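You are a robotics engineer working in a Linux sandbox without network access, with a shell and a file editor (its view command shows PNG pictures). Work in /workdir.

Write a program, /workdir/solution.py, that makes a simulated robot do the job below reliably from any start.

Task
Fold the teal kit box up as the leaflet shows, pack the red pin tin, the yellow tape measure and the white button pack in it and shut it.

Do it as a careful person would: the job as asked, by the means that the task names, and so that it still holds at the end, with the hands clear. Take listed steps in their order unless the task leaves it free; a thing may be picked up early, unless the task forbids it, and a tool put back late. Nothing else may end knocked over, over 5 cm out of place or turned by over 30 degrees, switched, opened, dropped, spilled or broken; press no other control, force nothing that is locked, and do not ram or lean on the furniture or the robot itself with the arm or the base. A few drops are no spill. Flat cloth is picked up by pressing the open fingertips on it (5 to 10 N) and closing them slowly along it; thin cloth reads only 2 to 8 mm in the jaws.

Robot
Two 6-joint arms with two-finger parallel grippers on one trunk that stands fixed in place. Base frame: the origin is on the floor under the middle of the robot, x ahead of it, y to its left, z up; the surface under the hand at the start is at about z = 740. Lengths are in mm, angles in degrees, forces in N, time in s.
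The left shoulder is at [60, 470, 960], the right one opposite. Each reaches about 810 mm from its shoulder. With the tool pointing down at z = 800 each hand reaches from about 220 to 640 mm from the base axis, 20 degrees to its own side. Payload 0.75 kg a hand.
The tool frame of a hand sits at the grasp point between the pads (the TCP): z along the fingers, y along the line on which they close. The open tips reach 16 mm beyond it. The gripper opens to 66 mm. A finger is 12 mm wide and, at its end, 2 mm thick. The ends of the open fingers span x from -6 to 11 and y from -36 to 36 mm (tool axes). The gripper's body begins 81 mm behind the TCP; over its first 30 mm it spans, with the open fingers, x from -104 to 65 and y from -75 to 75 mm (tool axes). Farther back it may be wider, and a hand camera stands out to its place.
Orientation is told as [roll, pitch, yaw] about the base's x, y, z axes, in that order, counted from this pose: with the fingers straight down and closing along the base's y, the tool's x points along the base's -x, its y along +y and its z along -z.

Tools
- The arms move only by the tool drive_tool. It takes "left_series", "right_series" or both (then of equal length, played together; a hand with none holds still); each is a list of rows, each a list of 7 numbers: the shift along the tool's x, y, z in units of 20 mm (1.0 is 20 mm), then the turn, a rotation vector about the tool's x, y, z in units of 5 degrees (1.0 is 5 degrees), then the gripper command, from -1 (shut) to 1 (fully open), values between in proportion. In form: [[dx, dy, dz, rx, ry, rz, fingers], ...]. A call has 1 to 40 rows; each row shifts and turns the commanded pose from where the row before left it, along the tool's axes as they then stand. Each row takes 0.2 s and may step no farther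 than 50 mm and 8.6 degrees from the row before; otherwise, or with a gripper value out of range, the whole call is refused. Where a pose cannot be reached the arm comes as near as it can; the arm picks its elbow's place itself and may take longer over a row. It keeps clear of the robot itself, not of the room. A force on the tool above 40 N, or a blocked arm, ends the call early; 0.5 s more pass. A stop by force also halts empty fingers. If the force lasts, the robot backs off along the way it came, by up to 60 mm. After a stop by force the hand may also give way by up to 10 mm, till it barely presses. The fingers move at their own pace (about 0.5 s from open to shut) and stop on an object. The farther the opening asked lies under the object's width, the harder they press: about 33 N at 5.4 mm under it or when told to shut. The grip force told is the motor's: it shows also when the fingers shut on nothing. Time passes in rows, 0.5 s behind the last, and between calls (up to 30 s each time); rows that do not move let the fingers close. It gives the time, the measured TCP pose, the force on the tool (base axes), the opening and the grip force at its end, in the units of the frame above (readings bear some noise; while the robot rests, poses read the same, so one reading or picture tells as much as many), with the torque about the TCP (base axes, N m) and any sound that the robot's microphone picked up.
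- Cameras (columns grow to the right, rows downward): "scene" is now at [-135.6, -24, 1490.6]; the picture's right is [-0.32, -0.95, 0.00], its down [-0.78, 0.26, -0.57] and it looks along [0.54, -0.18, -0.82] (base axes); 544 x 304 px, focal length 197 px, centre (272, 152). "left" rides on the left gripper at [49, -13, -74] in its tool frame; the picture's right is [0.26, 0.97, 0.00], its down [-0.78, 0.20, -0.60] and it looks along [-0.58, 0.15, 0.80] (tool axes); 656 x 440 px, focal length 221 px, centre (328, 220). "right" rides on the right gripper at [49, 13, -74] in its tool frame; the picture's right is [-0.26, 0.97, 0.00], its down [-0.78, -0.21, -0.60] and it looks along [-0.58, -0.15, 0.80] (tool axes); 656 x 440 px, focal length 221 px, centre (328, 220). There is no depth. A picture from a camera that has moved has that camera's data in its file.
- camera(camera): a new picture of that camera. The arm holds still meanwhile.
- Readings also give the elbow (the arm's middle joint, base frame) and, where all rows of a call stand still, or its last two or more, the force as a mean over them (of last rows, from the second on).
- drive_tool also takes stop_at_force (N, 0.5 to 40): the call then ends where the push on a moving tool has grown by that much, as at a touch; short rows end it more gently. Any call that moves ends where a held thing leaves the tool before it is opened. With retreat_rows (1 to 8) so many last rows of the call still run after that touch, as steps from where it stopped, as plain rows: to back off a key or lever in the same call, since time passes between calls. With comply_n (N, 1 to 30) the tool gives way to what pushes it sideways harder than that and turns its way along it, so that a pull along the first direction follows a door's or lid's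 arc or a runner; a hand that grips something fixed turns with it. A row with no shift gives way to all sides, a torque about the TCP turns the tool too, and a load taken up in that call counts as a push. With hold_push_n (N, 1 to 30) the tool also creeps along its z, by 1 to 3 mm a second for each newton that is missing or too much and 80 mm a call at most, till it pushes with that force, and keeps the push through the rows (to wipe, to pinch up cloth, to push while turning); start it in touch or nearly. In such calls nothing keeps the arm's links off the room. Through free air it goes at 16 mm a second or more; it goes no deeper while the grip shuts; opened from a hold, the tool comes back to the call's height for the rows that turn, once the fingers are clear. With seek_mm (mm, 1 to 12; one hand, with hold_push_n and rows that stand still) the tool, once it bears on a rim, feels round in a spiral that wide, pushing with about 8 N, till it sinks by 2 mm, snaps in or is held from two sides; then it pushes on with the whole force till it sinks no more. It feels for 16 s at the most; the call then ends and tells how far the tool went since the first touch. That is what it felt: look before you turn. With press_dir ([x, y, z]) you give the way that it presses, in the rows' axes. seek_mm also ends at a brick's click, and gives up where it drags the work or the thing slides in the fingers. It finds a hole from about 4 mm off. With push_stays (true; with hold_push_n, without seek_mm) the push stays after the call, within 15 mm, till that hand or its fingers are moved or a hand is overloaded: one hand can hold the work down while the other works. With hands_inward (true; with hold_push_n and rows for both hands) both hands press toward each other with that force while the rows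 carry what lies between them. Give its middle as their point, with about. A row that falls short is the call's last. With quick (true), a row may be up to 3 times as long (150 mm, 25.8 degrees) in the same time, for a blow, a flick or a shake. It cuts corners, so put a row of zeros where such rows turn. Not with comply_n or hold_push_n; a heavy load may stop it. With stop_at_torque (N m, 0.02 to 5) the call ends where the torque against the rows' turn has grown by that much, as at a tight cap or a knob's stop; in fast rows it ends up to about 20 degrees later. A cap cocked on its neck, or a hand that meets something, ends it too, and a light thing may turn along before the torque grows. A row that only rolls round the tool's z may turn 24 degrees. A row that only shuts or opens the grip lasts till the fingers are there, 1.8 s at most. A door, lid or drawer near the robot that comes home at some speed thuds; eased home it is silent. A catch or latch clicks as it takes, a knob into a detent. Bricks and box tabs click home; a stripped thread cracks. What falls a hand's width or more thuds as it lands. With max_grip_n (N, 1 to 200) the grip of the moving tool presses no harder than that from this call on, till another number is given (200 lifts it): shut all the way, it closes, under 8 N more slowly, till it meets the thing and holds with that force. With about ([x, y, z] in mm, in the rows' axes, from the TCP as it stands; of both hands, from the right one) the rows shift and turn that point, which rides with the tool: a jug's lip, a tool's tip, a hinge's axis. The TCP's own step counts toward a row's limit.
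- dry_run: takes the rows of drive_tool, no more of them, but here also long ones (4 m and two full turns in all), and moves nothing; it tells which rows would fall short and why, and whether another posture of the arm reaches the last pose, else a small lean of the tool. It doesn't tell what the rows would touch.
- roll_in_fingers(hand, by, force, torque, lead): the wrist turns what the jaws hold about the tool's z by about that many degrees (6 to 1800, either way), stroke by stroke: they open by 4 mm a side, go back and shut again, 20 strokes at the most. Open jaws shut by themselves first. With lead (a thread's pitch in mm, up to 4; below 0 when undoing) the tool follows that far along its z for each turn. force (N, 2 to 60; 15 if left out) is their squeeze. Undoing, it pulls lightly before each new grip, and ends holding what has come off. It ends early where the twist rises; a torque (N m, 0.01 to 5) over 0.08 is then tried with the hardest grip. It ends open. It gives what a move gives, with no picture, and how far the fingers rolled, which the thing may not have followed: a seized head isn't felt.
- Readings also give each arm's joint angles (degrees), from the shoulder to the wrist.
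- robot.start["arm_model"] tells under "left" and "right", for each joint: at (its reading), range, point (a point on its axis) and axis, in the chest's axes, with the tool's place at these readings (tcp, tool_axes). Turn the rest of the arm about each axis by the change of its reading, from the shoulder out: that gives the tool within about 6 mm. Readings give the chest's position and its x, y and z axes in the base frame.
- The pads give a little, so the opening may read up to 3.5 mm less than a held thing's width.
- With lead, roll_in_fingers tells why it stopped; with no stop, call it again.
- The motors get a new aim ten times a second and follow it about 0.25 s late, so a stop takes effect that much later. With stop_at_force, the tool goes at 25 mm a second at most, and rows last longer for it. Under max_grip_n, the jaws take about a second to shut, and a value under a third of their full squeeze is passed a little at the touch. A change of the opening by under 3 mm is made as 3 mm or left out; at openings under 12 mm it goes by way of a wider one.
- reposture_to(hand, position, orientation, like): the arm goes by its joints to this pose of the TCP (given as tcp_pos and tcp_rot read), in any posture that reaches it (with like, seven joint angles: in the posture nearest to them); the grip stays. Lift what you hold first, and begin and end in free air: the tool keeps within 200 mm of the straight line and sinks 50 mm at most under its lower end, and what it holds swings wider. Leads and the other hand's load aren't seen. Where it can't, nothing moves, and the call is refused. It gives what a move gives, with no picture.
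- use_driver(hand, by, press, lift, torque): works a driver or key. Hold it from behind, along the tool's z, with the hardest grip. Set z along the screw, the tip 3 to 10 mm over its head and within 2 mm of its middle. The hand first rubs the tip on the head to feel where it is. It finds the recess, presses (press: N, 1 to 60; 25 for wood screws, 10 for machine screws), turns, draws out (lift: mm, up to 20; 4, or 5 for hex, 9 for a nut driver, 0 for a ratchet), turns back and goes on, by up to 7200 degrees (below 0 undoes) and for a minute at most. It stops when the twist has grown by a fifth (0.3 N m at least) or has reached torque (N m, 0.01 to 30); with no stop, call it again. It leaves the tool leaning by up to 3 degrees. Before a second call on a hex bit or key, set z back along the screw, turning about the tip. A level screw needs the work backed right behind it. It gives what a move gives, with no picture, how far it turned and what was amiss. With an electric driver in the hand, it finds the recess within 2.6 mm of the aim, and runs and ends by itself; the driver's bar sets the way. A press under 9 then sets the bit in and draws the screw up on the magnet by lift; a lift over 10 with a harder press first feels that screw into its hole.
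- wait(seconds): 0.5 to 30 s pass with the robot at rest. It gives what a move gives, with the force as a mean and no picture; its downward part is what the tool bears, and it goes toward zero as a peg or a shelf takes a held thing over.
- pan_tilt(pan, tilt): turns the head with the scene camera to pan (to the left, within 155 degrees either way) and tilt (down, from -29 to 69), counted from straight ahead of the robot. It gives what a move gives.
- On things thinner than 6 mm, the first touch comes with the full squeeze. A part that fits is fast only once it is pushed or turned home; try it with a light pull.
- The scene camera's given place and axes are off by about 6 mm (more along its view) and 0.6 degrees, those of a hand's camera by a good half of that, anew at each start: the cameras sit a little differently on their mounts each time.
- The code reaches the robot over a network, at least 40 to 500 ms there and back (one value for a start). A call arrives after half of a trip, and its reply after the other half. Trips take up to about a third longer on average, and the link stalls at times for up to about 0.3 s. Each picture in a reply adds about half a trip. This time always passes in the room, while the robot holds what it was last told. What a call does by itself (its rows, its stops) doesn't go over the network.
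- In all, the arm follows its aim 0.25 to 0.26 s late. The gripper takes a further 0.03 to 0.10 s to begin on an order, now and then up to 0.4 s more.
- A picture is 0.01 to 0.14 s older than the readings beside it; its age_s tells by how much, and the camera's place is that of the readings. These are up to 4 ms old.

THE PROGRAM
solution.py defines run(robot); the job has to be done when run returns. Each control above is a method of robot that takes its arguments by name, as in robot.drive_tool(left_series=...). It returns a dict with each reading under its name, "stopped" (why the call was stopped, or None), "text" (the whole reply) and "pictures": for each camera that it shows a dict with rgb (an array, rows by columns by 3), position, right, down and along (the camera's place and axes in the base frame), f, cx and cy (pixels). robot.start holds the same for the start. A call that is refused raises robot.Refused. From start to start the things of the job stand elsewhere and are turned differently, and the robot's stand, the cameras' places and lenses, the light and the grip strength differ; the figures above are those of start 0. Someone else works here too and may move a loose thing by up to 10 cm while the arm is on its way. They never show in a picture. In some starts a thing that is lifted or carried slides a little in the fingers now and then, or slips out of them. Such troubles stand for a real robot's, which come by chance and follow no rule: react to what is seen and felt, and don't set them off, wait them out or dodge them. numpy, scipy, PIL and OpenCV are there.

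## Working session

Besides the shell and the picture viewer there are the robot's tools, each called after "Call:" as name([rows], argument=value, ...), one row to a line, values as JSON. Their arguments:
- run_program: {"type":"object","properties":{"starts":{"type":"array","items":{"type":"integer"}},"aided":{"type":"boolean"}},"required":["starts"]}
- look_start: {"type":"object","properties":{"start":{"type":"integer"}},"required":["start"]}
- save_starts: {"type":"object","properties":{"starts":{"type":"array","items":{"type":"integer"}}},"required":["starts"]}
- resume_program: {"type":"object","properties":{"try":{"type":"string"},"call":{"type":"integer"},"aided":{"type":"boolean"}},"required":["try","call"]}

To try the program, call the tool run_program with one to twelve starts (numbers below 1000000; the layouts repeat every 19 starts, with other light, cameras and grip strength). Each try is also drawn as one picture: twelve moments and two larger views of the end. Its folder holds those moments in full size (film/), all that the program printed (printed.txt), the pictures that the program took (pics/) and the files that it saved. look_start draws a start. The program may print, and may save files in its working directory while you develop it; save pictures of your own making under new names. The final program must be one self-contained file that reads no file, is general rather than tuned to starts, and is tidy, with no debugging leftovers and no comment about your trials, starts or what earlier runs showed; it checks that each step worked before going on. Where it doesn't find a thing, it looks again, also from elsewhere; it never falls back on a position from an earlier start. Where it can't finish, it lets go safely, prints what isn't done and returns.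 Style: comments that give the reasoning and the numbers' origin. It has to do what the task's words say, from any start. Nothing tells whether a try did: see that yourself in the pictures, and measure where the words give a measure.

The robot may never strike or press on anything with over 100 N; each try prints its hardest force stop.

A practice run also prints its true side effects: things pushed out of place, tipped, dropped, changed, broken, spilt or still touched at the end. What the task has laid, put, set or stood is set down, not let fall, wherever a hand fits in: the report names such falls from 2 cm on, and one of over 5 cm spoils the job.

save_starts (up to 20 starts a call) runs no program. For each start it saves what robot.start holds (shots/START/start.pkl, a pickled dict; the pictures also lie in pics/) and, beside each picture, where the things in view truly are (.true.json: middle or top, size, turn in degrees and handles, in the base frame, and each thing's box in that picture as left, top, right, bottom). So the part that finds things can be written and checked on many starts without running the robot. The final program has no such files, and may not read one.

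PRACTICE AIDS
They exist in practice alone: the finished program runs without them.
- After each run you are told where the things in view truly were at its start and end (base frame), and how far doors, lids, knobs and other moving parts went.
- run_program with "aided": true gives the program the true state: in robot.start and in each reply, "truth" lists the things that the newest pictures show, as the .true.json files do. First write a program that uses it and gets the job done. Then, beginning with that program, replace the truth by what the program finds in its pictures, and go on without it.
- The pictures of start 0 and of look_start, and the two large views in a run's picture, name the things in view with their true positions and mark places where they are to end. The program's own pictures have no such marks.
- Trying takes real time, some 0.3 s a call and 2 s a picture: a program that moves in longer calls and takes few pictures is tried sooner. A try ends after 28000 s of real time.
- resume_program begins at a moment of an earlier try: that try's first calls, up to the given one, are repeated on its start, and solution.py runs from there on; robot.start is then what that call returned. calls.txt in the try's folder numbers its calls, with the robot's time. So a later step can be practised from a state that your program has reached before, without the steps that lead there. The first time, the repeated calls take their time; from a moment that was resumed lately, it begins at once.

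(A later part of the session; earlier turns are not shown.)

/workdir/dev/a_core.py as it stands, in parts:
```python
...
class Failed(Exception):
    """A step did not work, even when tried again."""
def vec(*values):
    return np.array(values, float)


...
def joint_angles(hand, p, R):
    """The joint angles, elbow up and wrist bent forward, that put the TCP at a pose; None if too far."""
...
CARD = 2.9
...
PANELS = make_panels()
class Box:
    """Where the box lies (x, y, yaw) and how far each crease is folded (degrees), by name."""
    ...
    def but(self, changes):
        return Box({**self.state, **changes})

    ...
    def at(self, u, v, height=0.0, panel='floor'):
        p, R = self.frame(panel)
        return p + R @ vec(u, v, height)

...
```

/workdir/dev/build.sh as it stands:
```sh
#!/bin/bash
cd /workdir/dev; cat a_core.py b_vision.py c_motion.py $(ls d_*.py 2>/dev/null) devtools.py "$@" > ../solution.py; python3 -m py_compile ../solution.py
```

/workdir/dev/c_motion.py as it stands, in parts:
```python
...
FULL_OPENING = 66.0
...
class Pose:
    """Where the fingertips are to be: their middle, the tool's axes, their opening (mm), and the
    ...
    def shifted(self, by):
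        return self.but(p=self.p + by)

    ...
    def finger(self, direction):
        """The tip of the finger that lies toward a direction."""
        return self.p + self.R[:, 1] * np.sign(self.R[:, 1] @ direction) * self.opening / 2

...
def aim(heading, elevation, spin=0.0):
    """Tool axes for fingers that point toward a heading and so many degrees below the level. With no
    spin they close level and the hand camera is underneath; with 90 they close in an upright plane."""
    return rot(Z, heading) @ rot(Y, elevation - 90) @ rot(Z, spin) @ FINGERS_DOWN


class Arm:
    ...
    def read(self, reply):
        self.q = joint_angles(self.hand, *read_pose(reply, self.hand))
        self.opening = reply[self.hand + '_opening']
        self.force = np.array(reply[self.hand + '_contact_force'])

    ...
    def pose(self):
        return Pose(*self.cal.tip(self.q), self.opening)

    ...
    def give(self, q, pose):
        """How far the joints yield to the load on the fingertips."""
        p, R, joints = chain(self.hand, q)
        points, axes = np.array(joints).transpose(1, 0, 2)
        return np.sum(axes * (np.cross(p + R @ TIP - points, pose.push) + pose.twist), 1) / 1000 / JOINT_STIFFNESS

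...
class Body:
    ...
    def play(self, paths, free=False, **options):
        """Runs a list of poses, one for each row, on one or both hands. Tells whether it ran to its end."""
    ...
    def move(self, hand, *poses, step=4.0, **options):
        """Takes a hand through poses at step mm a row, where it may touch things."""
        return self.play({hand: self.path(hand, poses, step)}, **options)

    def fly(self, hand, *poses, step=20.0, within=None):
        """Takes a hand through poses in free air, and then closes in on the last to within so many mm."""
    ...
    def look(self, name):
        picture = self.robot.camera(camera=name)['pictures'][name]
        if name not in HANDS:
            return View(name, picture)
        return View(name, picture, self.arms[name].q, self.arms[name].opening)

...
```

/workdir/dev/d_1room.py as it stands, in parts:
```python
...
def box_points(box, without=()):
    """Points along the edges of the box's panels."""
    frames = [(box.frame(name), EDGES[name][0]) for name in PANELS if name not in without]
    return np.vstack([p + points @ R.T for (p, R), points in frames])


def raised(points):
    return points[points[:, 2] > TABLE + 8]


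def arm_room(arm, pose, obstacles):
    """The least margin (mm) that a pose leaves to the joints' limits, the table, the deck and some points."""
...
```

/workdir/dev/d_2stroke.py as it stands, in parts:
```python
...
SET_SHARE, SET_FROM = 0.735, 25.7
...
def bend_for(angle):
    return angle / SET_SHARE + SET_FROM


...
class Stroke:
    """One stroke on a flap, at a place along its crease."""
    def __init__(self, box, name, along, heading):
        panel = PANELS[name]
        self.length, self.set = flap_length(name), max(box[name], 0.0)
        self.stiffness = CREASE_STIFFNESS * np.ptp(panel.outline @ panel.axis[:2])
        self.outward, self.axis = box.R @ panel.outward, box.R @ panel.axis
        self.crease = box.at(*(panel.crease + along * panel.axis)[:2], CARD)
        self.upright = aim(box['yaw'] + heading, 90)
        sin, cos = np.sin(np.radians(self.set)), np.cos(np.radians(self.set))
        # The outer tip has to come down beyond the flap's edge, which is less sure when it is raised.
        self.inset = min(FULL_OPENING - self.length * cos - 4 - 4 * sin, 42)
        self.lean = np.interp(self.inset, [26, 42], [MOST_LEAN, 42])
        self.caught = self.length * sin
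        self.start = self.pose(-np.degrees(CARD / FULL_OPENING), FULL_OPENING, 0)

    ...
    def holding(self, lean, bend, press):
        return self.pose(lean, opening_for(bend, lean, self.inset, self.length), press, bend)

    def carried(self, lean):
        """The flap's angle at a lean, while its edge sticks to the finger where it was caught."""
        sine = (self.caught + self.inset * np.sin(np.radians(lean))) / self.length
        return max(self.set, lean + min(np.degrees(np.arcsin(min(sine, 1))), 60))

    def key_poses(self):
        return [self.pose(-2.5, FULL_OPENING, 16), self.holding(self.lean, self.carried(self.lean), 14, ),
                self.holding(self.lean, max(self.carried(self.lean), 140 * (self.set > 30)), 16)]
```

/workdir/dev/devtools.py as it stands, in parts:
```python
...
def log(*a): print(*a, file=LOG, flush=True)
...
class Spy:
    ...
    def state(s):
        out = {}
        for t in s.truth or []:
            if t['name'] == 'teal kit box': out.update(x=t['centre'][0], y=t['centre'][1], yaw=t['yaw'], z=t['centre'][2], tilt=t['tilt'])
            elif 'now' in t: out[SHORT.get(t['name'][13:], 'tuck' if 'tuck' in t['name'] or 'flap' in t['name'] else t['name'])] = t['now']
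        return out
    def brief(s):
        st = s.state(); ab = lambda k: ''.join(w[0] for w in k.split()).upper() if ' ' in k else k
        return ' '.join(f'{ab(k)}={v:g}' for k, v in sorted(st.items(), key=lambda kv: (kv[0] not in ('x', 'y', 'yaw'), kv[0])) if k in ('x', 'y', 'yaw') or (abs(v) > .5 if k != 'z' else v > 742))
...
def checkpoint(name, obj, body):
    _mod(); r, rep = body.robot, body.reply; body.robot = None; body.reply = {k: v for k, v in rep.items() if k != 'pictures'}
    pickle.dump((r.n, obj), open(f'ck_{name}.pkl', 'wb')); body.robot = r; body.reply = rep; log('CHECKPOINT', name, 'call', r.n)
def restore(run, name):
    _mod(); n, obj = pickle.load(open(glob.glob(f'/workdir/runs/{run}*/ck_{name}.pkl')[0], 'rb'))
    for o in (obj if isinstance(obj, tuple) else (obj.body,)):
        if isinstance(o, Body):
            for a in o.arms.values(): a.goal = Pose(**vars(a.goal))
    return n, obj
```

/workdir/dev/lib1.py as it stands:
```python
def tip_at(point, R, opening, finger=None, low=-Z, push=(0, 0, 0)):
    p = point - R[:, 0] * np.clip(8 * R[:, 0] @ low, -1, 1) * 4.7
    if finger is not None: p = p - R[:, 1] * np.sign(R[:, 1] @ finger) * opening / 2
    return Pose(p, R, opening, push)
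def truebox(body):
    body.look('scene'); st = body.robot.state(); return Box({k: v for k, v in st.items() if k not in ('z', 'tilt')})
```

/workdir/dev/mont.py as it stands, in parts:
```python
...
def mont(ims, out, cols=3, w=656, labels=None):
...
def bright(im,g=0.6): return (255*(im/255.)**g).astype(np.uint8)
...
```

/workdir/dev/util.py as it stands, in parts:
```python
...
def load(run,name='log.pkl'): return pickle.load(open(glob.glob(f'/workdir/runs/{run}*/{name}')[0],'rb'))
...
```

```bash
cd /workdir/dev; ./lg "" 220
```

```text
/workdir/runs/018_start16
STROKE far from 0 inset 11 room [17, 11, 11]
29 l close D=11.0 tip [109.6 0.1 1.1] err [0.6 0.1 -0.4] F [7. -5.5 11.5] o 62.1 g 5.4 | x=385 y=117 yaw=-4
30 l lean 16 b=19 D=11.0 tip [106.8 1.1 11.2] err [-0.8 1.1 -0.2] F [6.6 -3.9 10.5] o 60.6 g 5.4 | x=384 y=117 yaw=-4 far=22
31 l lean 33 b=34 D=1.0 tip [94. 1.8 13.8] err [-8.9 1.8 -5.4] F [1.4 -2.6 5.2] o 38.3 g 0.1 | x=383 y=117 yaw=-3 far=5.3
 reached 74
 -> x=386 y=114 yaw=-4 far=5.3
STROKE far from 5 inset 11 room [14, 11, 11]
39 l close D=10.8 tip [109.6 0.8 2.9] err [0.7 0.8 -0.] F [7.5 -4.6 13.] o 61.4 g 8.8 | x=386 y=114 yaw=-4 far=5.8
40 l lean 16 b=25 D=10.8 tip [106.6 1.6 11.3] err [-0.6 1.6 0.] F [9.4 -4.4 10.9] o 59.8 g 8.8 | x=384 y=114 yaw=-4 far=24.7
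41 l lean 33 b=40 D=3.0 tip [99.4 2.7 17.5] err [-3.2 2.7 -1.3] F [6.6 -2.4 8.9] o 50.7 g 0.1 | x=377 y=114 yaw=-3 far=16.4
 reached 46
 -> x=382 y=111 yaw=-4 far=13.5
STROKE far from 14 inset 11 room [15, 11, 11]
49 l close D=11.5 tip [109.2 0.3 2.8] err [1.5 0.3 -0.1] F [5.8 -3. 17.1] o 62.3 g 5.6 | x=383 y=111 yaw=-4 far=13.7
50 l lean 16 b=33 D=11.5 tip [104.1 2.6 10.9] err [-1.7 2.6 -0.1] F [8.8 -5.5 11.5] o 58.9 g 5.2 | x=379 y=112 yaw=-3 far=32.8
51 l lean 33 b=48 D=2.3 tip [96.8 4.9 16.8] err [-4.2 4.9 -1.4] F [3. -1.9 8.8] o 47.4 g 9.9 | x=367 y=115 yaw=-3 far=40
52 l lean 50.0 b=64 D=1.0 tip [93.1 3.4 21.7] err [-9.3 3.4 0.] F [-5. 3.7 24.2] o 47.0 g 8.0 | x=368 y=115 yaw=-3 far=56
 reached 68
 -> x=375 y=115 yaw=-6 far=24.5
STROKE far from 24 inset 14 room [22, 11, 11]
60 l close D=13.9 tip [105.1 0.6 2.6] err [0.5 0.6 -0.3] F [8.9 -4.9 13.] o 58.4 g 7.6 | x=374 y=116 yaw=-6 far=24.6
61 l lean 16 b=44 D=11.5 tip [101.8 1.3 10.] err [-0.3 1.3 -0.6] F [8.3 -4.3 9.7] o 53.0 g 5.8 | x=372 y=116 yaw=-5 far=43.9
62 l lean 33 b=60 D=3.4 tip [95.3 2.9 15.7] err [-3.4 2.9 -1.1] F [6.5 -3.7 9.5] o 43.0 g 8.1 | x=362 y=118 yaw=-5 far=56.4
63 l lean 50.0 b=76 D=1.4 tip [92.3 1.5 20.2] err [-7.8 1.5 0.] F [-5.4 3.2 22.8] o 42.7 g 8.7 | x=363 y=118 yaw=-5 far=73
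 reached 78
 -> x=369 y=116 yaw=-7 far=35.6
STROKE far from 36 inset 18 room [28, 11, 6]
73 l close D=15.0 tip [98.9 0.1 2.6] err [-0.8 0.1 -0.3] F [5.1 -4.1 14.6] o 53.6 g 4.1 | x=369 y=117 yaw=-7 far=42.6
74 l lean 16 b=52 D=1.0 tip [89.8 -0.1 7.4] err [-8.5 -0.1 -2.5] F [1. -0.5 14.] o 33.4 g 4.0 | x=369 y=117 yaw=-7 far=81.2
75 l lean 33 b=69 D=1.0 tip [92. -2.2 8.2] err [-12.5 -2.2 -5.3] F [-1.8 -0.8 11.2] o 18.6 g 0.8 | x=375 y=114 yaw=-6 far=107
 reached 98
76 l fold b=144 w=0.9 tip [89.2 -0.5 5.1] err [0.8 -0.5 2.] F [6.1 -3.5 16.3] o 2.2 g 17.2 | x=370 y=115 yaw=-6 far=122.1
 -> x=366 y=116 yaw=-7 far=64.6
STROKE far from 65 inset 37 room [39, 16, 16]
88 l fold b=144 w=22.0 tip [61.3 1.4 11.8] err [1. 1.4 1.2] F [6.7 -3.6 17.6] o 22.2 g 2.6 | x=364 y=117 yaw=-7 far=138.2 FBE=-7 FFE=-7
 -> x=361 y=117 yaw=-8 far=72.7
STROKE far from 73 inset 42 room [44, 19, 19]
101 l fold b=164 w=14.0 tip [58.5 1.8 13.4] err [6.3 1.8 5.8] F [7.3 -0.5 20.4] o 16.3 g 9.1 | x=359 y=118 yaw=-7 far=144.3 FBE=-15.6 FFE=-15.4
 -> x=356 y=117 yaw=-8 far=79.3 FBE=-2.5 FFE=-2.3
CHECKPOINT far call 105
STROKE near from 0 inset 11 room [-21, 11, 11]
Traceback (most recent call last):
  File "solution.py", line 936, in run
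    box = fold(body, 'left', box, 'near', 0, -90, 87)
  File "solution.py", line 926, in fold
    box = do_stroke(body, h, box, name, along, heading, bend, **kw)
  File "solution.py", line 891, in do_stroke
    if min(room) < -8: raise Failed('room')
                       ^^^^^^^^^^^^^^^^^^^^
solmod.Failed: room
```

```bash
cd /workdir/dev; cat > r.py <<'EOF'
def diag(body, h, box, name, P, F):
    a = body.arms[h]; st = Stroke(box, name, 0, -90)
    log('STROKE', name, 'from', round(box[name]), 'inset', round(st.inset), 'P', P, 'F', F)
    rise = st.caught + 15
    body.fly(h, st.start.shifted((rise + 25) * Z), st.start.shifted(rise * Z), within=1.2)
    first = -2.5 if st.set < 4 else 0
    body.move(h, st.start, st.pose(first, 66, P), step=3); body.look('scene')
    def squeezing(pose): return pose.but(opening=max(pose.opening - 22, 0))
    body.play({h: [squeezing(st.holding(first, st.set, P))] * 6}, max_grip_n=F)
    for lean in range(5, 51, 5):
        body.move(h, squeezing(st.holding(lean, st.carried(lean), P)), step=12)
        s = body.robot.state(); now = Box({k: v for k, v in s.items() if k not in ('z', 'tilt')}); p = a.pose
        c = now.at(*PANELS[name].crease[:2], CARD); inner, outer = p.finger(-st.outward) - c, p.finger(st.outward) - c
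        log(lean, 'lean', round(np.degrees(np.arcsin(abs(p.R[2, 1]))), 1), 'in', vec(inner @ st.outward, inner[2]), 'out', vec(outer @ st.outward, outer[2]), 'th', s[name], 'pred', round(st.carried(lean)), 'g', body.reply[h + '_gripper_force'], 'F', a.force, 'x', s['x'], 'dq', (joint_angles(h, *a.command) - a.q - a.lead).round(1), a.give(a.q, a.goal).round(1))
        if body.reply[h + '_gripper_force'] < 1.5: break
    body.move(h, st.pose(lean - 22, min(66, a.opening + 8), 6), st.pose(max(lean - 32, 5), 66, 0), st.pose(5, 66, 0).shifted(8 * Z), step=10)
    body.fly(h, st.pose(0, 66, 0).shifted(80 * Z)); body.look(h)
    new = truebox(body); log('   ->', body.robot.brief())
    return new
def run(robot):
    n, (body, box) = restore('008', 'survey'); body.robot = Spy(robot, n)
    box = truebox(body)
    body.fly('left', Pose((380, 200, 900), aim(-90, 90), 66))
    box = diag(body, 'left', box, 'far', 15, 8)
    box = diag(body, 'left', box, 'near', 15, 8)
    box = diag(body, 'left', box, 'far', 21, 8)
    log(body.arms['left'].lag.T.round(2).tolist(), body.arms['left'].q)
EOF
./build.sh lib1.py e6.py r.py
```

```text
(no output)
```

Call:
resume_program(try="008_start16", call=20, aided=true)

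```text
start 16: the program crashed; ended at 70 s after 12 calls; force stops 0; side effects: kit box is still touched; picture: runs/019_start16/film.png
truly, at the start (base frame, mm): teal kit box middle [385.0, 117.0, 741.0], turned -4.0 degrees; red pin tin middle [295.0, -157.0, 759.0], turned -118.0 degrees; teal kit box inside top [385.0, 119.0, 743.0], turned -4.0 degrees; yellow tape measure middle [372.0, -203.0, 758.0], turned -141.0 degrees; white button pack middle [449.0, -249.0, 759.0], turned -125.0 degrees; teal kit box left side middle [270.0, 126.0, 741.0], turned to 0.0 degrees (shut 90.0, open 0.0); teal kit box left front ear middle [263.0, 24.0, 741.0], turned to -0.0 degrees (shut 90.0, open 0.0); teal kit box left back ear middle [278.0, 227.0, 741.0], turned to 0.0 degrees (shut 90.0, open 0.0); teal kit box front wall middle [377.0, 15.0, 741.0], turned to -0.0 degrees (shut 90.0, open 0.0); notions board middle [372.0, -203.0, 744.0], turned -121.0 degrees; teal kit box inner wall middle [373.0, -42.0, 741.0], turned to -0.0 degrees (shut 90.0, open 0.0); teal kit box wall top middle [375.0, -14.0, 741.0], turned to -0.0 degrees (shut 90.0, open 0.0); teal kit box back wall middle [393.0, 219.0, 741.0], turned to -0.0 degrees (shut 90.0, open 0.0); teal kit box left lid wing middle [296.0, 327.0, 741.0], turned to 0.0 degrees (shut 90.0, open 0.0); teal kit box right side middle [499.0, 108.0, 741.0], turned to 0.0 degrees (shut 90.0, open 0.0); teal kit box lid middle [400.0, 316.0, 741.0], turned to 0.0 degrees (shut 90.0, open 0.0)
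truly, at the end (base frame, mm): teal kit box middle [384.0, 118.0, 741.0], turned -4.0 degrees; red pin tin middle [295.0, -157.0, 759.0], turned -118.0 degrees; teal kit box inside top [384.0, 120.0, 743.0], turned -4.0 degrees; yellow tape measure middle [372.0, -203.0, 758.0], turned -141.0 degrees; white button pack middle [449.0, -249.0, 759.0], turned -125.0 degrees; teal kit box right side middle [498.0, 110.0, 742.0], turned to 0.0 degrees (shut 90.0, open 0.0); teal kit box right front ear middle [491.0, 8.0, 742.0], turned to 0.0 degrees (shut 90.0, open 0.0); teal kit box front wall middle [377.0, 16.0, 742.0], turned to 0.0 degrees (shut 90.0, open 0.0); teal kit box back wall middle [390.0, 220.0, 742.0], turned to 0.0 degrees (shut 90.0, open 0.0); box leaflet middle [632.0, 148.0, 873.0], turned -92.0 degrees; teal kit box wall top middle [375.0, -13.0, 742.0], turned to -0.0 degrees (shut 90.0, open 0.0); teal kit box inner wall middle [373.0, -41.0, 742.0], turned to -0.0 degrees (shut 90.0, open 0.0); teal kit box right lid wing middle [500.0, 313.0, 742.0], turned to 0.0 degrees (shut 90.0, open 0.0); teal kit box left side middle [269.0, 125.0, 742.0], turned to 0.0 degrees (shut 90.0, open 0.0); teal kit box lid middle [397.0, 317.0, 742.0], turned to -0.0 degrees (shut 90.0, open 0.0); teal kit box left front ear middle [263.0, 23.0, 742.0], turned to 0.0 degrees (shut 90.0, open 0.0)
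truly, parts that move: teal kit box left side turns from 90 (shut) to 0 (open) degrees: 0 at the start, 0 to 0 on the way, 0 at the end; teal kit box left front ear turns from 90 (shut) to 0 (open) degrees: -0 at the start, -0 to -0 on the way, 0 at the end; teal kit box left back ear turns from 90 (shut) to 0 (open) degrees: 0 at the start, 0 to 0 on the way, 0 at the end; teal kit box front wall turns from 90 (shut) to 0 (open) degrees: -0 at the start, -0 to -0 on the way, 0 at the end; teal kit box inner wall turns from 90 (shut) to 0 (open) degrees: -0 at the start, -0 to -0 on the way, -0 at the end; teal kit box wall top turns from 90 (shut) to 0 (open) degrees: -0 at the start, -0 to -0 on the way, -0 at the end; teal kit box back wall turns from 90 (shut) to 0 (open) degrees: -0 at the start, -0 to -0 on the way, 0 at the end; teal kit box left lid wing turns from 90 (shut) to 0 (open) degrees: 0 at the start, 0 to 0 on the way, 0 at the end
Traceback (most recent call last):
  File "solution.py", line 953, in run
    box = diag(body, 'left', box, 'far', 15, 8)
  File "solution.py", line 945, in diag
    body.move(h, st.pose(lean - 22, min(66, a.opening + 8), 6), st.pose(max(lean - 32, 5), 66, 0), st.pose(5, 66, 0).shifted(8 * Z), step=10)
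    ~~~~~~~~~^^^^^^^^^^^^^^^^^^^^^^^^^^^^^^^^^^^^^^^^^^^^^^^^^^^^^^^^^^^^^^^^^^^^^^^^^^^^^^^^^^^^^^^^^^^^^^^^^^^^^^^^^^^^^^^^^^^^^^^^^^^^^^^^
  File "solution.py", line 664, in move
    return self.play({hand: self.path(hand, poses, step)}, **options)
           ~~~~~~~~~^^^^^^^^^^^^^^^^^^^^^^^^^^^^^^^^^^^^^^^^^^^^^^^^^
  File "solution.py", line 634, in play
    series = {hand + '_series': self.arms[hand].rows(path[first:first + 40]) for hand, path in paths.items()}
                                ~~~~~~~~~~~~~~~~~~~~^^^^^^^^^^^^^^^^^^^^^^^^
  File "solution.py", line 590, in rows
    raise Failed(f'the {self.hand} arm does not reach {np.round(pose.p)}')
solmod.Failed: the left arm does not reach [488. 110. 738.]
```

```bash
cd /workdir/dev; ./lg "" 220
```

```text
/workdir/runs/019_start16
STROKE far from 0 inset 11 P 15 F 8
5 lean 5.1 in [-6.7 -0.1] out [51.2 5.1] th 8.5 pred 6 g 8.8 F [7.8 -5.7 8.4] x 383.0 dq [0.1 2.1 1. -0.2 0.3 -0.4] [0. 2.1 1.2 0. -0.1 0.]
10 lean 9.4 in [-5.7 -0.] out [36.9 7.] th 0.0 pred 12 g 0.1 F [2.2 -2. 10.8] x 384.0 dq [-0.1 2.4 0.1 -0.1 0.4 -0.4] [0. 2. 1.2 0.4 0. 0.1]
Traceback (most recent call last):
  File "solution.py", line 953, in run
    box = diag(body, 'left', box, 'far', 15, 8)
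  File "solution.py", line 945, in diag
    body.move(h, st.pose(lean - 22, min(66, a.opening + 8), 6), st.pose(max(lean - 32, 5), 66, 0), st.pose(5, 66, 0).shifted(8 * Z), step=10)
    ~~~~~~~~~^^^^^^^^^^^^^^^^^^^^^^^^^^^^^^^^^^^^^^^^^^^^^^^^^^^^^^^^^^^^^^^^^^^^^^^^^^^^^^^^^^^^^^^^^^^^^^^^^^^^^^^^^^^^^^^^^^^^^^^^^^^^^^^^
  File "solution.py", line 664, in move
    return self.play({hand: self.path(hand, poses, step)}, **options)
           ~~~~~~~~~^^^^^^^^^^^^^^^^^^^^^^^^^^^^^^^^^^^^^^^^^^^^^^^^^
  File "solution.py", line 634, in play
    series = {hand + '_series': self.arms[hand].rows(path[first:first + 40]) for hand, path in paths.items()}
                                ~~~~~~~~~~~~~~~~~~~~^^^^^^^^^^^^^^^^^^^^^^^^
  File "solution.py", line 590, in rows
    raise Failed(f'the {self.hand} arm does not reach {np.round(pose.p)}')
solmod.Failed: the left arm does not reach [488. 110. 738.]
```

```bash
cd /workdir/dev; python3 - <<'EOF'
s=open('d_2stroke.py').read()
s=s.replace('''        self.inset = min(FULL_OPENING - self.length * cos - 4 - 4 * sin, 42)
''','''        span = self.length * cos + 4 + 4 * sin
        # A flap that lies flat is held by friction alone; then the inner tip is safest in the crease.
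        self.flat = self.set < 17
        self.inset = 4 if self.flat else min(FULL_OPENING - span, 42)
        self.opening = min(self.inset + span + 1, FULL_OPENING)
''').replace("self.start = self.pose(-np.degrees(CARD / FULL_OPENING), FULL_OPENING, 0)","self.start = self.pose(-np.degrees(CARD / self.opening), self.opening, 0)").replace("self.pose(-2.5, FULL_OPENING, 16)","self.pose(-2.5, self.opening, 20)")
open('d_2stroke.py','w').write(s)
EOF
cat > e6.py <<'EOF'
def probe(body, h, st, name, tag):
    a = body.arms[h]; s = body.robot.state(); now = Box({k: v for k, v in s.items() if k not in ('z', 'tilt')}); p = a.pose
    c = now.at(*PANELS[name].crease[:2], CARD); inner, outer = p.finger(-st.outward) - c, p.finger(st.outward) - c
    log(' ', body.robot.n, tag, 'lean', round(np.degrees(np.arcsin(abs(p.R[2, 1])))), 'in', vec(inner @ st.outward, inner[2]), 'o', a.opening, 'th', s.get(name), 'g', body.reply[h + '_gripper_force'], 'F', a.force, 'xy', s['x'], s['y'], s['yaw'])
def do_stroke(body, h, box, name, along, heading, bend, P=20, F=10):
    a = body.arms[h]; st = Stroke(box, name, along, heading)
    room = [round(arm_room(a, p, raised(box_points(box, [name] + [k for k in PANELS if PANELS[k].parent == name])))) for p in st.key_poses()]
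    log('STROKE', name, 'from', round(box[name]), 'inset', round(st.inset), 'room', room)
    if min(room) < -8: raise Failed('room')
    rise = st.caught + 15
    body.fly(h, st.start.shifted((rise + 25) * Z), st.start.shifted(rise * Z), within=1.2)
    if rise > 25: body.fly(h, st.start.shifted(10 * Z), step=10, within=1.5)
    leans = np.linspace(0, st.lean, 11); lean = st.lean; reached = st.carried(lean); path = []
    if st.flat:
        body.move(h, st.start, st.pose(-3, st.opening, P), step=3)
        grip = st.holding(-2.5, st.set, P)
        path = [grip] * 6 + [st.holding(l, st.carried(l), P - l / 8) for l in leans]
        body.play({h: [p.but(opening=30) for p in path]}, max_grip_n=F); probe(body, h, st, name, f'lift {reached:.0f}'); path = []
    else:
        body.move(h, st.start, st.pose(0, st.opening, 16), step=3)
        path = [st.holding(l, st.carried(l), 16) for l in leans]
        body.move(h, *[p.but(opening=p.opening - 2.5) for p in path], step=12, max_grip_n=18); probe(body, h, st, name, f'lean {reached:.0f} w={path[-1].opening:.1f}'); path = []
        if reached - lean > 50:
            path = [st.holding(lean, b, np.interp(b, [90, 130], [16, 19])) for b in np.arange(bend, reached, -6)[::-1]]
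            body.move(h, *path, path[-1], path[-1], step=10); probe(body, h, st, name, f'fold {bend:.0f} w={path[-1].opening:.1f}')
            st.set = SET_SHARE * (bend - SET_FROM)
    w = st.holding(lean, reached, 0).opening
    back = [st.pose(lean, w, 8)] if path else []
    body.move(h, *back, st.pose(lean - 22, min(66, w + 6), 6), st.pose(max(lean - 32, 5), min(66, w + 14), 0), st.pose(5, st.opening, 0).shifted(8 * Z), step=10)
    body.fly(h, st.pose(0, 66, 0).shifted(80 * Z)); body.look(h)
    new = truebox(body); log('   ->', body.robot.brief())
    return new
def fold(body, h, box, name, along, heading, want, **kw):
    bend = bend_for(want)
    for i in range(7):
        before = box[name]
        box = do_stroke(body, h, box, name, along, heading, bend, **kw)
        if box[name] > want - 7: break
        if before > 60: bend = min(bend + (want - box[name]) / SET_SHARE, 165)
    return box
EOF
cat > r.py <<'EOF'
def run(robot):
    n, (body, box) = restore('008', 'survey'); body.robot = Spy(robot, n)
    box = truebox(body)
    body.fly('left', Pose((380, 200, 900), aim(-90, 90), 66))
    box = fold(body, 'left', box, 'near', 0, -90, 87)
    box = fold(body, 'left', box, 'far', 0, -90, 87)
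    checkpoint('sides', (body, box), body)
    box = fold(body, 'left', box, 'far wing', 215, -90, 97)
    box = fold(body, 'left', box, 'near wing', -215, -90, 97)
    checkpoint('wings', (body, box), body)
    box = fold(body, 'left', box, 'tuck', 0, 0, 100)
    checkpoint('end', (body, box), body)
EOF
python3 -c "
exec(open('a_core.py').read())
for n in ('far wing','near wing','tuck','inner'): print(n, PANELS[n].axis)"; sed -i "s/'far wing', 215/'far wing', -215/; s/'near wing', -215/'near wing', 215/" r.py; ./build.sh lib1.py e6.py r.py
```

```text
far wing [ 0. -1.  0.]
near wing [ 0.  1. -0.]
tuck [1. 0. 0.]
inner [-1.  0.  0.]
```

Call:
resume_program(try="008_start16", call=20, aided=true)

```text
start 16: the program crashed; ended at 74 s after 12 calls; force stops 0; side effects: none; picture: runs/020_start16/film.png
truly, at the start (base frame, mm): teal kit box middle [385.0, 117.0, 741.0], turned -4.0 degrees; red pin tin middle [295.0, -157.0, 759.0], turned -118.0 degrees; teal kit box inside top [385.0, 119.0, 743.0], turned -4.0 degrees; yellow tape measure middle [372.0, -203.0, 758.0], turned -141.0 degrees; white button pack middle [449.0, -249.0, 759.0], turned -125.0 degrees; teal kit box left side middle [270.0, 126.0, 741.0], turned to 0.0 degrees (shut 90.0, open 0.0); teal kit box left front ear middle [263.0, 24.0, 741.0], turned to -0.0 degrees (shut 90.0, open 0.0); teal kit box left back ear middle [278.0, 227.0, 741.0], turned to 0.0 degrees (shut 90.0, open 0.0); teal kit box front wall middle [377.0, 15.0, 741.0], turned to -0.0 degrees (shut 90.0, open 0.0); notions board middle [372.0, -203.0, 744.0], turned -121.0 degrees; teal kit box inner wall middle [373.0, -42.0, 741.0], turned to -0.0 degrees (shut 90.0, open 0.0);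 teal kit box wall top middle [375.0, -14.0, 741.0], turned to -0.0 degrees (shut 90.0, open 0.0); teal kit box back wall middle [393.0, 219.0, 741.0], turned to -0.0 degrees (shut 90.0, open 0.0); teal kit box left lid wing middle [296.0, 327.0, 741.0], turned to 0.0 degrees (shut 90.0, open 0.0); teal kit box right side middle [499.0, 108.0, 741.0], turned to 0.0 degrees (shut 90.0, open 0.0); teal kit box lid middle [400.0, 316.0, 741.0], turned to 0.0 degrees (shut 90.0, open 0.0)
truly, at the end (base frame, mm): teal kit box middle [378.0, 122.0, 742.0], turned -5.0 degrees; red pin tin middle [295.0, -157.0, 759.0], turned -118.0 degrees; teal kit box inside top [378.0, 124.0, 743.0], turned -5.0 degrees; yellow tape measure middle [372.0, -203.0, 758.0], turned -141.0 degrees; white button pack middle [449.0, -249.0, 759.0], turned -125.0 degrees; teal kit box left side middle [264.0, 133.0, 742.0], turned to 0.6 degrees (shut 90.0, open 0.0); teal kit box left front ear middle [255.0, 31.0, 742.0], turned to 0.0 degrees (shut 90.0, open 0.0); teal kit box left back ear middle [274.0, 235.0, 742.0], turned to 0.0 degrees (shut 90.0, open 0.0); teal kit box front wall middle [369.0, 21.0, 742.0], turned to 0.0 degrees (shut 90.0, open 0.0); teal kit box back wall middle [388.0, 224.0, 742.0], turned to 0.0 degrees (shut 90.0, open 0.0); teal kit box wall top middle [366.0, -8.0, 742.0], turned to -0.0 degrees (shut 90.0, open 0.0); teal kit box inner wall middle [363.0, -36.0, 742.0], turned to -0.0 degrees (shut 90.0, open 0.0); teal kit box right side middle [492.0, 111.0, 742.0], turned to 0.0 degrees (shut 90.0, open 0.0); teal kit box lid middle [397.0, 321.0, 742.0], turned to -0.0 degrees (shut 90.0, open 0.0); teal kit box right front ear middle [483.0,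 9.0, 742.0], turned to 0.0 degrees (shut 90.0, open 0.0); teal kit box right back ear middle [502.0, 213.0, 742.0], turned to 0.0 degrees (shut 90.0, open 0.0)
truly, parts that move: teal kit box left side turns from 90 (shut) to 0 (open) degrees: 0 at the start, 0 to 0.6 on the way, 0.6 at the end; teal kit box left front ear turns from 90 (shut) to 0 (open) degrees: -0 at the start, -0 to -0 on the way, 0 at the end; teal kit box left back ear turns from 90 (shut) to 0 (open) degrees: 0 at the start, 0 to 0 on the way, 0 at the end; teal kit box front wall turns from 90 (shut) to 0 (open) degrees: -0 at the start, -0 to -0 on the way, 0 at the end; teal kit box inner wall turns from 90 (shut) to 0 (open) degrees: -0 at the start, -0 to -0 on the way, -0 at the end; teal kit box wall top turns from 90 (shut) to 0 (open) degrees: -0 at the start, -0 to -0 on the way, -0 at the end; teal kit box back wall turns from 90 (shut) to 0 (open) degrees: -0 at the start, -0 to -0 on the way, 0 at the end; teal kit box left lid wing turns from 90 (shut) to 0 (open) degrees: 0 at the start, 0 to 0 on the way, 0 at the end
Traceback (most recent call last):
  File "solution.py", line 935, in run
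    box = fold(body, 'left', box, 'near', 0, -90, 87)
  File "solution.py", line 927, in fold
    box = do_stroke(body, h, box, name, along, heading, bend, **kw)
  File "solution.py", line 905, in do_stroke
    body.move(h, st.start, st.pose(-3, st.opening, P), step=3)
    ~~~~~~~~~^^^^^^^^^^^^^^^^^^^^^^^^^^^^^^^^^^^^^^^^^^^^^^^^^
  File "solution.py", line 664, in move
    return self.play({hand: self.path(hand, poses, step)}, **options)
           ~~~~~~~~~^^^^^^^^^^^^^^^^^^^^^^^^^^^^^^^^^^^^^^^^^^^^^^^^^
  File "solution.py", line 635, in play
    self.reply = self.robot.drive_tool(**series, **options)
                 ~~~~~~~~~~~~~~~~~~~~~^^^^^^^^^^^^^^^^^^^^^
  File "solution.py", line 854, in call
    if s.bad > 2: raise RuntimeError('out of reach')
                  ^^^^^^^^^^^^^^^^^^^^^^^^^^^^^^^^^^
RuntimeError: out of reach
```

```bash
cd /workdir/dev; ./lg "" 200
```

```text
/workdir/runs/020_start16
STROKE near from 0 inset 4 room [1, 11, 11]
 ! 25 ["left hand out of reach, approached as far as the arm can: row 11 (row 11: the arm would meet the robot's body; short by 4.0 mm and 1.0 degrees)"]
 ! 26 ["left hand out of reach, approached as far as the arm can: row 1 (row 1: the arm would meet the robot's body; short by 26.0 mm and 4.0 degrees)"]
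 26 lift 53 lean 3 in [-2.9 0.1] o 52.3 th 0.0 g 7.9 F [2.5 -0.5 15.7] xy 383.0 117.0 -4.0
 -> x=378 y=122 yaw=-5 near=0.6
STROKE near from 1 inset 4 room [-6, 11, 11]
 ! 32 ["left hand out of reach, approached as far as the arm can: row 7 (row 7: the arm would meet the robot's body; short by 4.0 mm and 1.0 degrees)"]
Traceback (most recent call last):
  File "solution.py", line 935, in run
    box = fold(body, 'left', box, 'near', 0, -90, 87)
  File "solution.py", line 927, in fold
    box = do_stroke(body, h, box, name, along, heading, bend, **kw)
  File "solution.py", line 905, in do_stroke
    body.move(h, st.start, st.pose(-3, st.opening, P), step=3)
    ~~~~~~~~~^^^^^^^^^^^^^^^^^^^^^^^^^^^^^^^^^^^^^^^^^^^^^^^^^
  File "solution.py", line 664, in move
    return self.play({hand: self.path(hand, poses, step)}, **options)
           ~~~~~~~~~^^^^^^^^^^^^^^^^^^^^^^^^^^^^^^^^^^^^^^^^^^^^^^^^^
  File "solution.py", line 635, in play
    self.reply = self.robot.drive_tool(**series, **options)
                 ~~~~~~~~~~~~~~~~~~~~~^^^^^^^^^^^^^^^^^^^^^
  File "solution.py", line 854, in call
    if s.bad > 2: raise RuntimeError('out of reach')
                  ^^^^^^^^^^^^^^^^^^^^^^^^^^^^^^^^^^
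RuntimeError: out of reach
```

```bash
cd /workdir/dev; python3 - <<'EOF'
import json,glob
for i in range(19):
    seen={}
    for f in glob.glob(f'/workdir/shots/{i}/pics/*.true.json'):
        for t in json.load(open(f))['things']: seen[t['name']]=t
    g=lambda n: (seen[n]['centre'][:2],seen[n]['yaw']) if n in seen else None
    print(i,g('teal kit box'),g('box leaflet'),g('notions board'))
EOF
python3 -c "
import cv2,glob
from mont import *
ims=[bright(cv2.imread(f'/workdir/shots/{i}/pics/000_scene.png'),.75) for i in range(19)]
mont(ims,'/workdir/v/m.png',5,380,list(range(19)))"
```

```text
0 ([278.0, 157.0], 0.0) ([583.0, 127.0], -91.0) ([388.0, -224.0], -179.0)
1 ([302.0, 161.0], 16.0) ([563.0, 160.0], -91.0) ([465.0, -196.0], -65.0)
2 ([453.0, 83.0], 5.0) None None
3 ([343.0, 57.0], 18.0) None ([481.0, -206.0], -80.0)
4 ([300.0, 7.0], 25.0) ([565.0, 112.0], -87.0) None
5 ([403.0, 144.0], -7.0) None None
6 ([287.0, 42.0], -17.0) ([580.0, 110.0], -94.0) ([397.0, -252.0], 72.0)
7 ([293.0, 81.0], -5.0) ([567.0, 159.0], -87.0) ([406.0, -228.0], -125.0)
8 ([341.0, 162.0], -5.0) ([620.0, 153.0], -91.0) ([357.0, -219.0], 148.0)
9 ([304.0, 22.0], 27.0) None ([368.0, -312.0], -90.0)
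10 ([273.0, 165.0], -20.0) ([577.0, 161.0], -89.0) None
11 ([454.0, 84.0], 8.0) None ([497.0, -230.0], -110.0)
12 ([381.0, 90.0], 17.0) None ([487.0, -237.0], -71.0)
13 ([374.0, 157.0], 1.0) None ([408.0, -142.0], 102.0)
14 ([272.0, -2.0], 3.0) None ([442.0, -311.0], 107.0)
15 ([285.0, 55.0], 11.0) None ([460.0, -227.0], -179.0)
16 ([385.0, 117.0], -4.0) None ([372.0, -203.0], -121.0)
17 ([289.0, 34.0], 8.0) ([583.0, 113.0], -88.0) ([410.0, -275.0], -97.0)
18 ([282.0, 136.0], -15.0) ([581.0, 205.0], -86.0) ([393.0, -169.0], 63.0)
```

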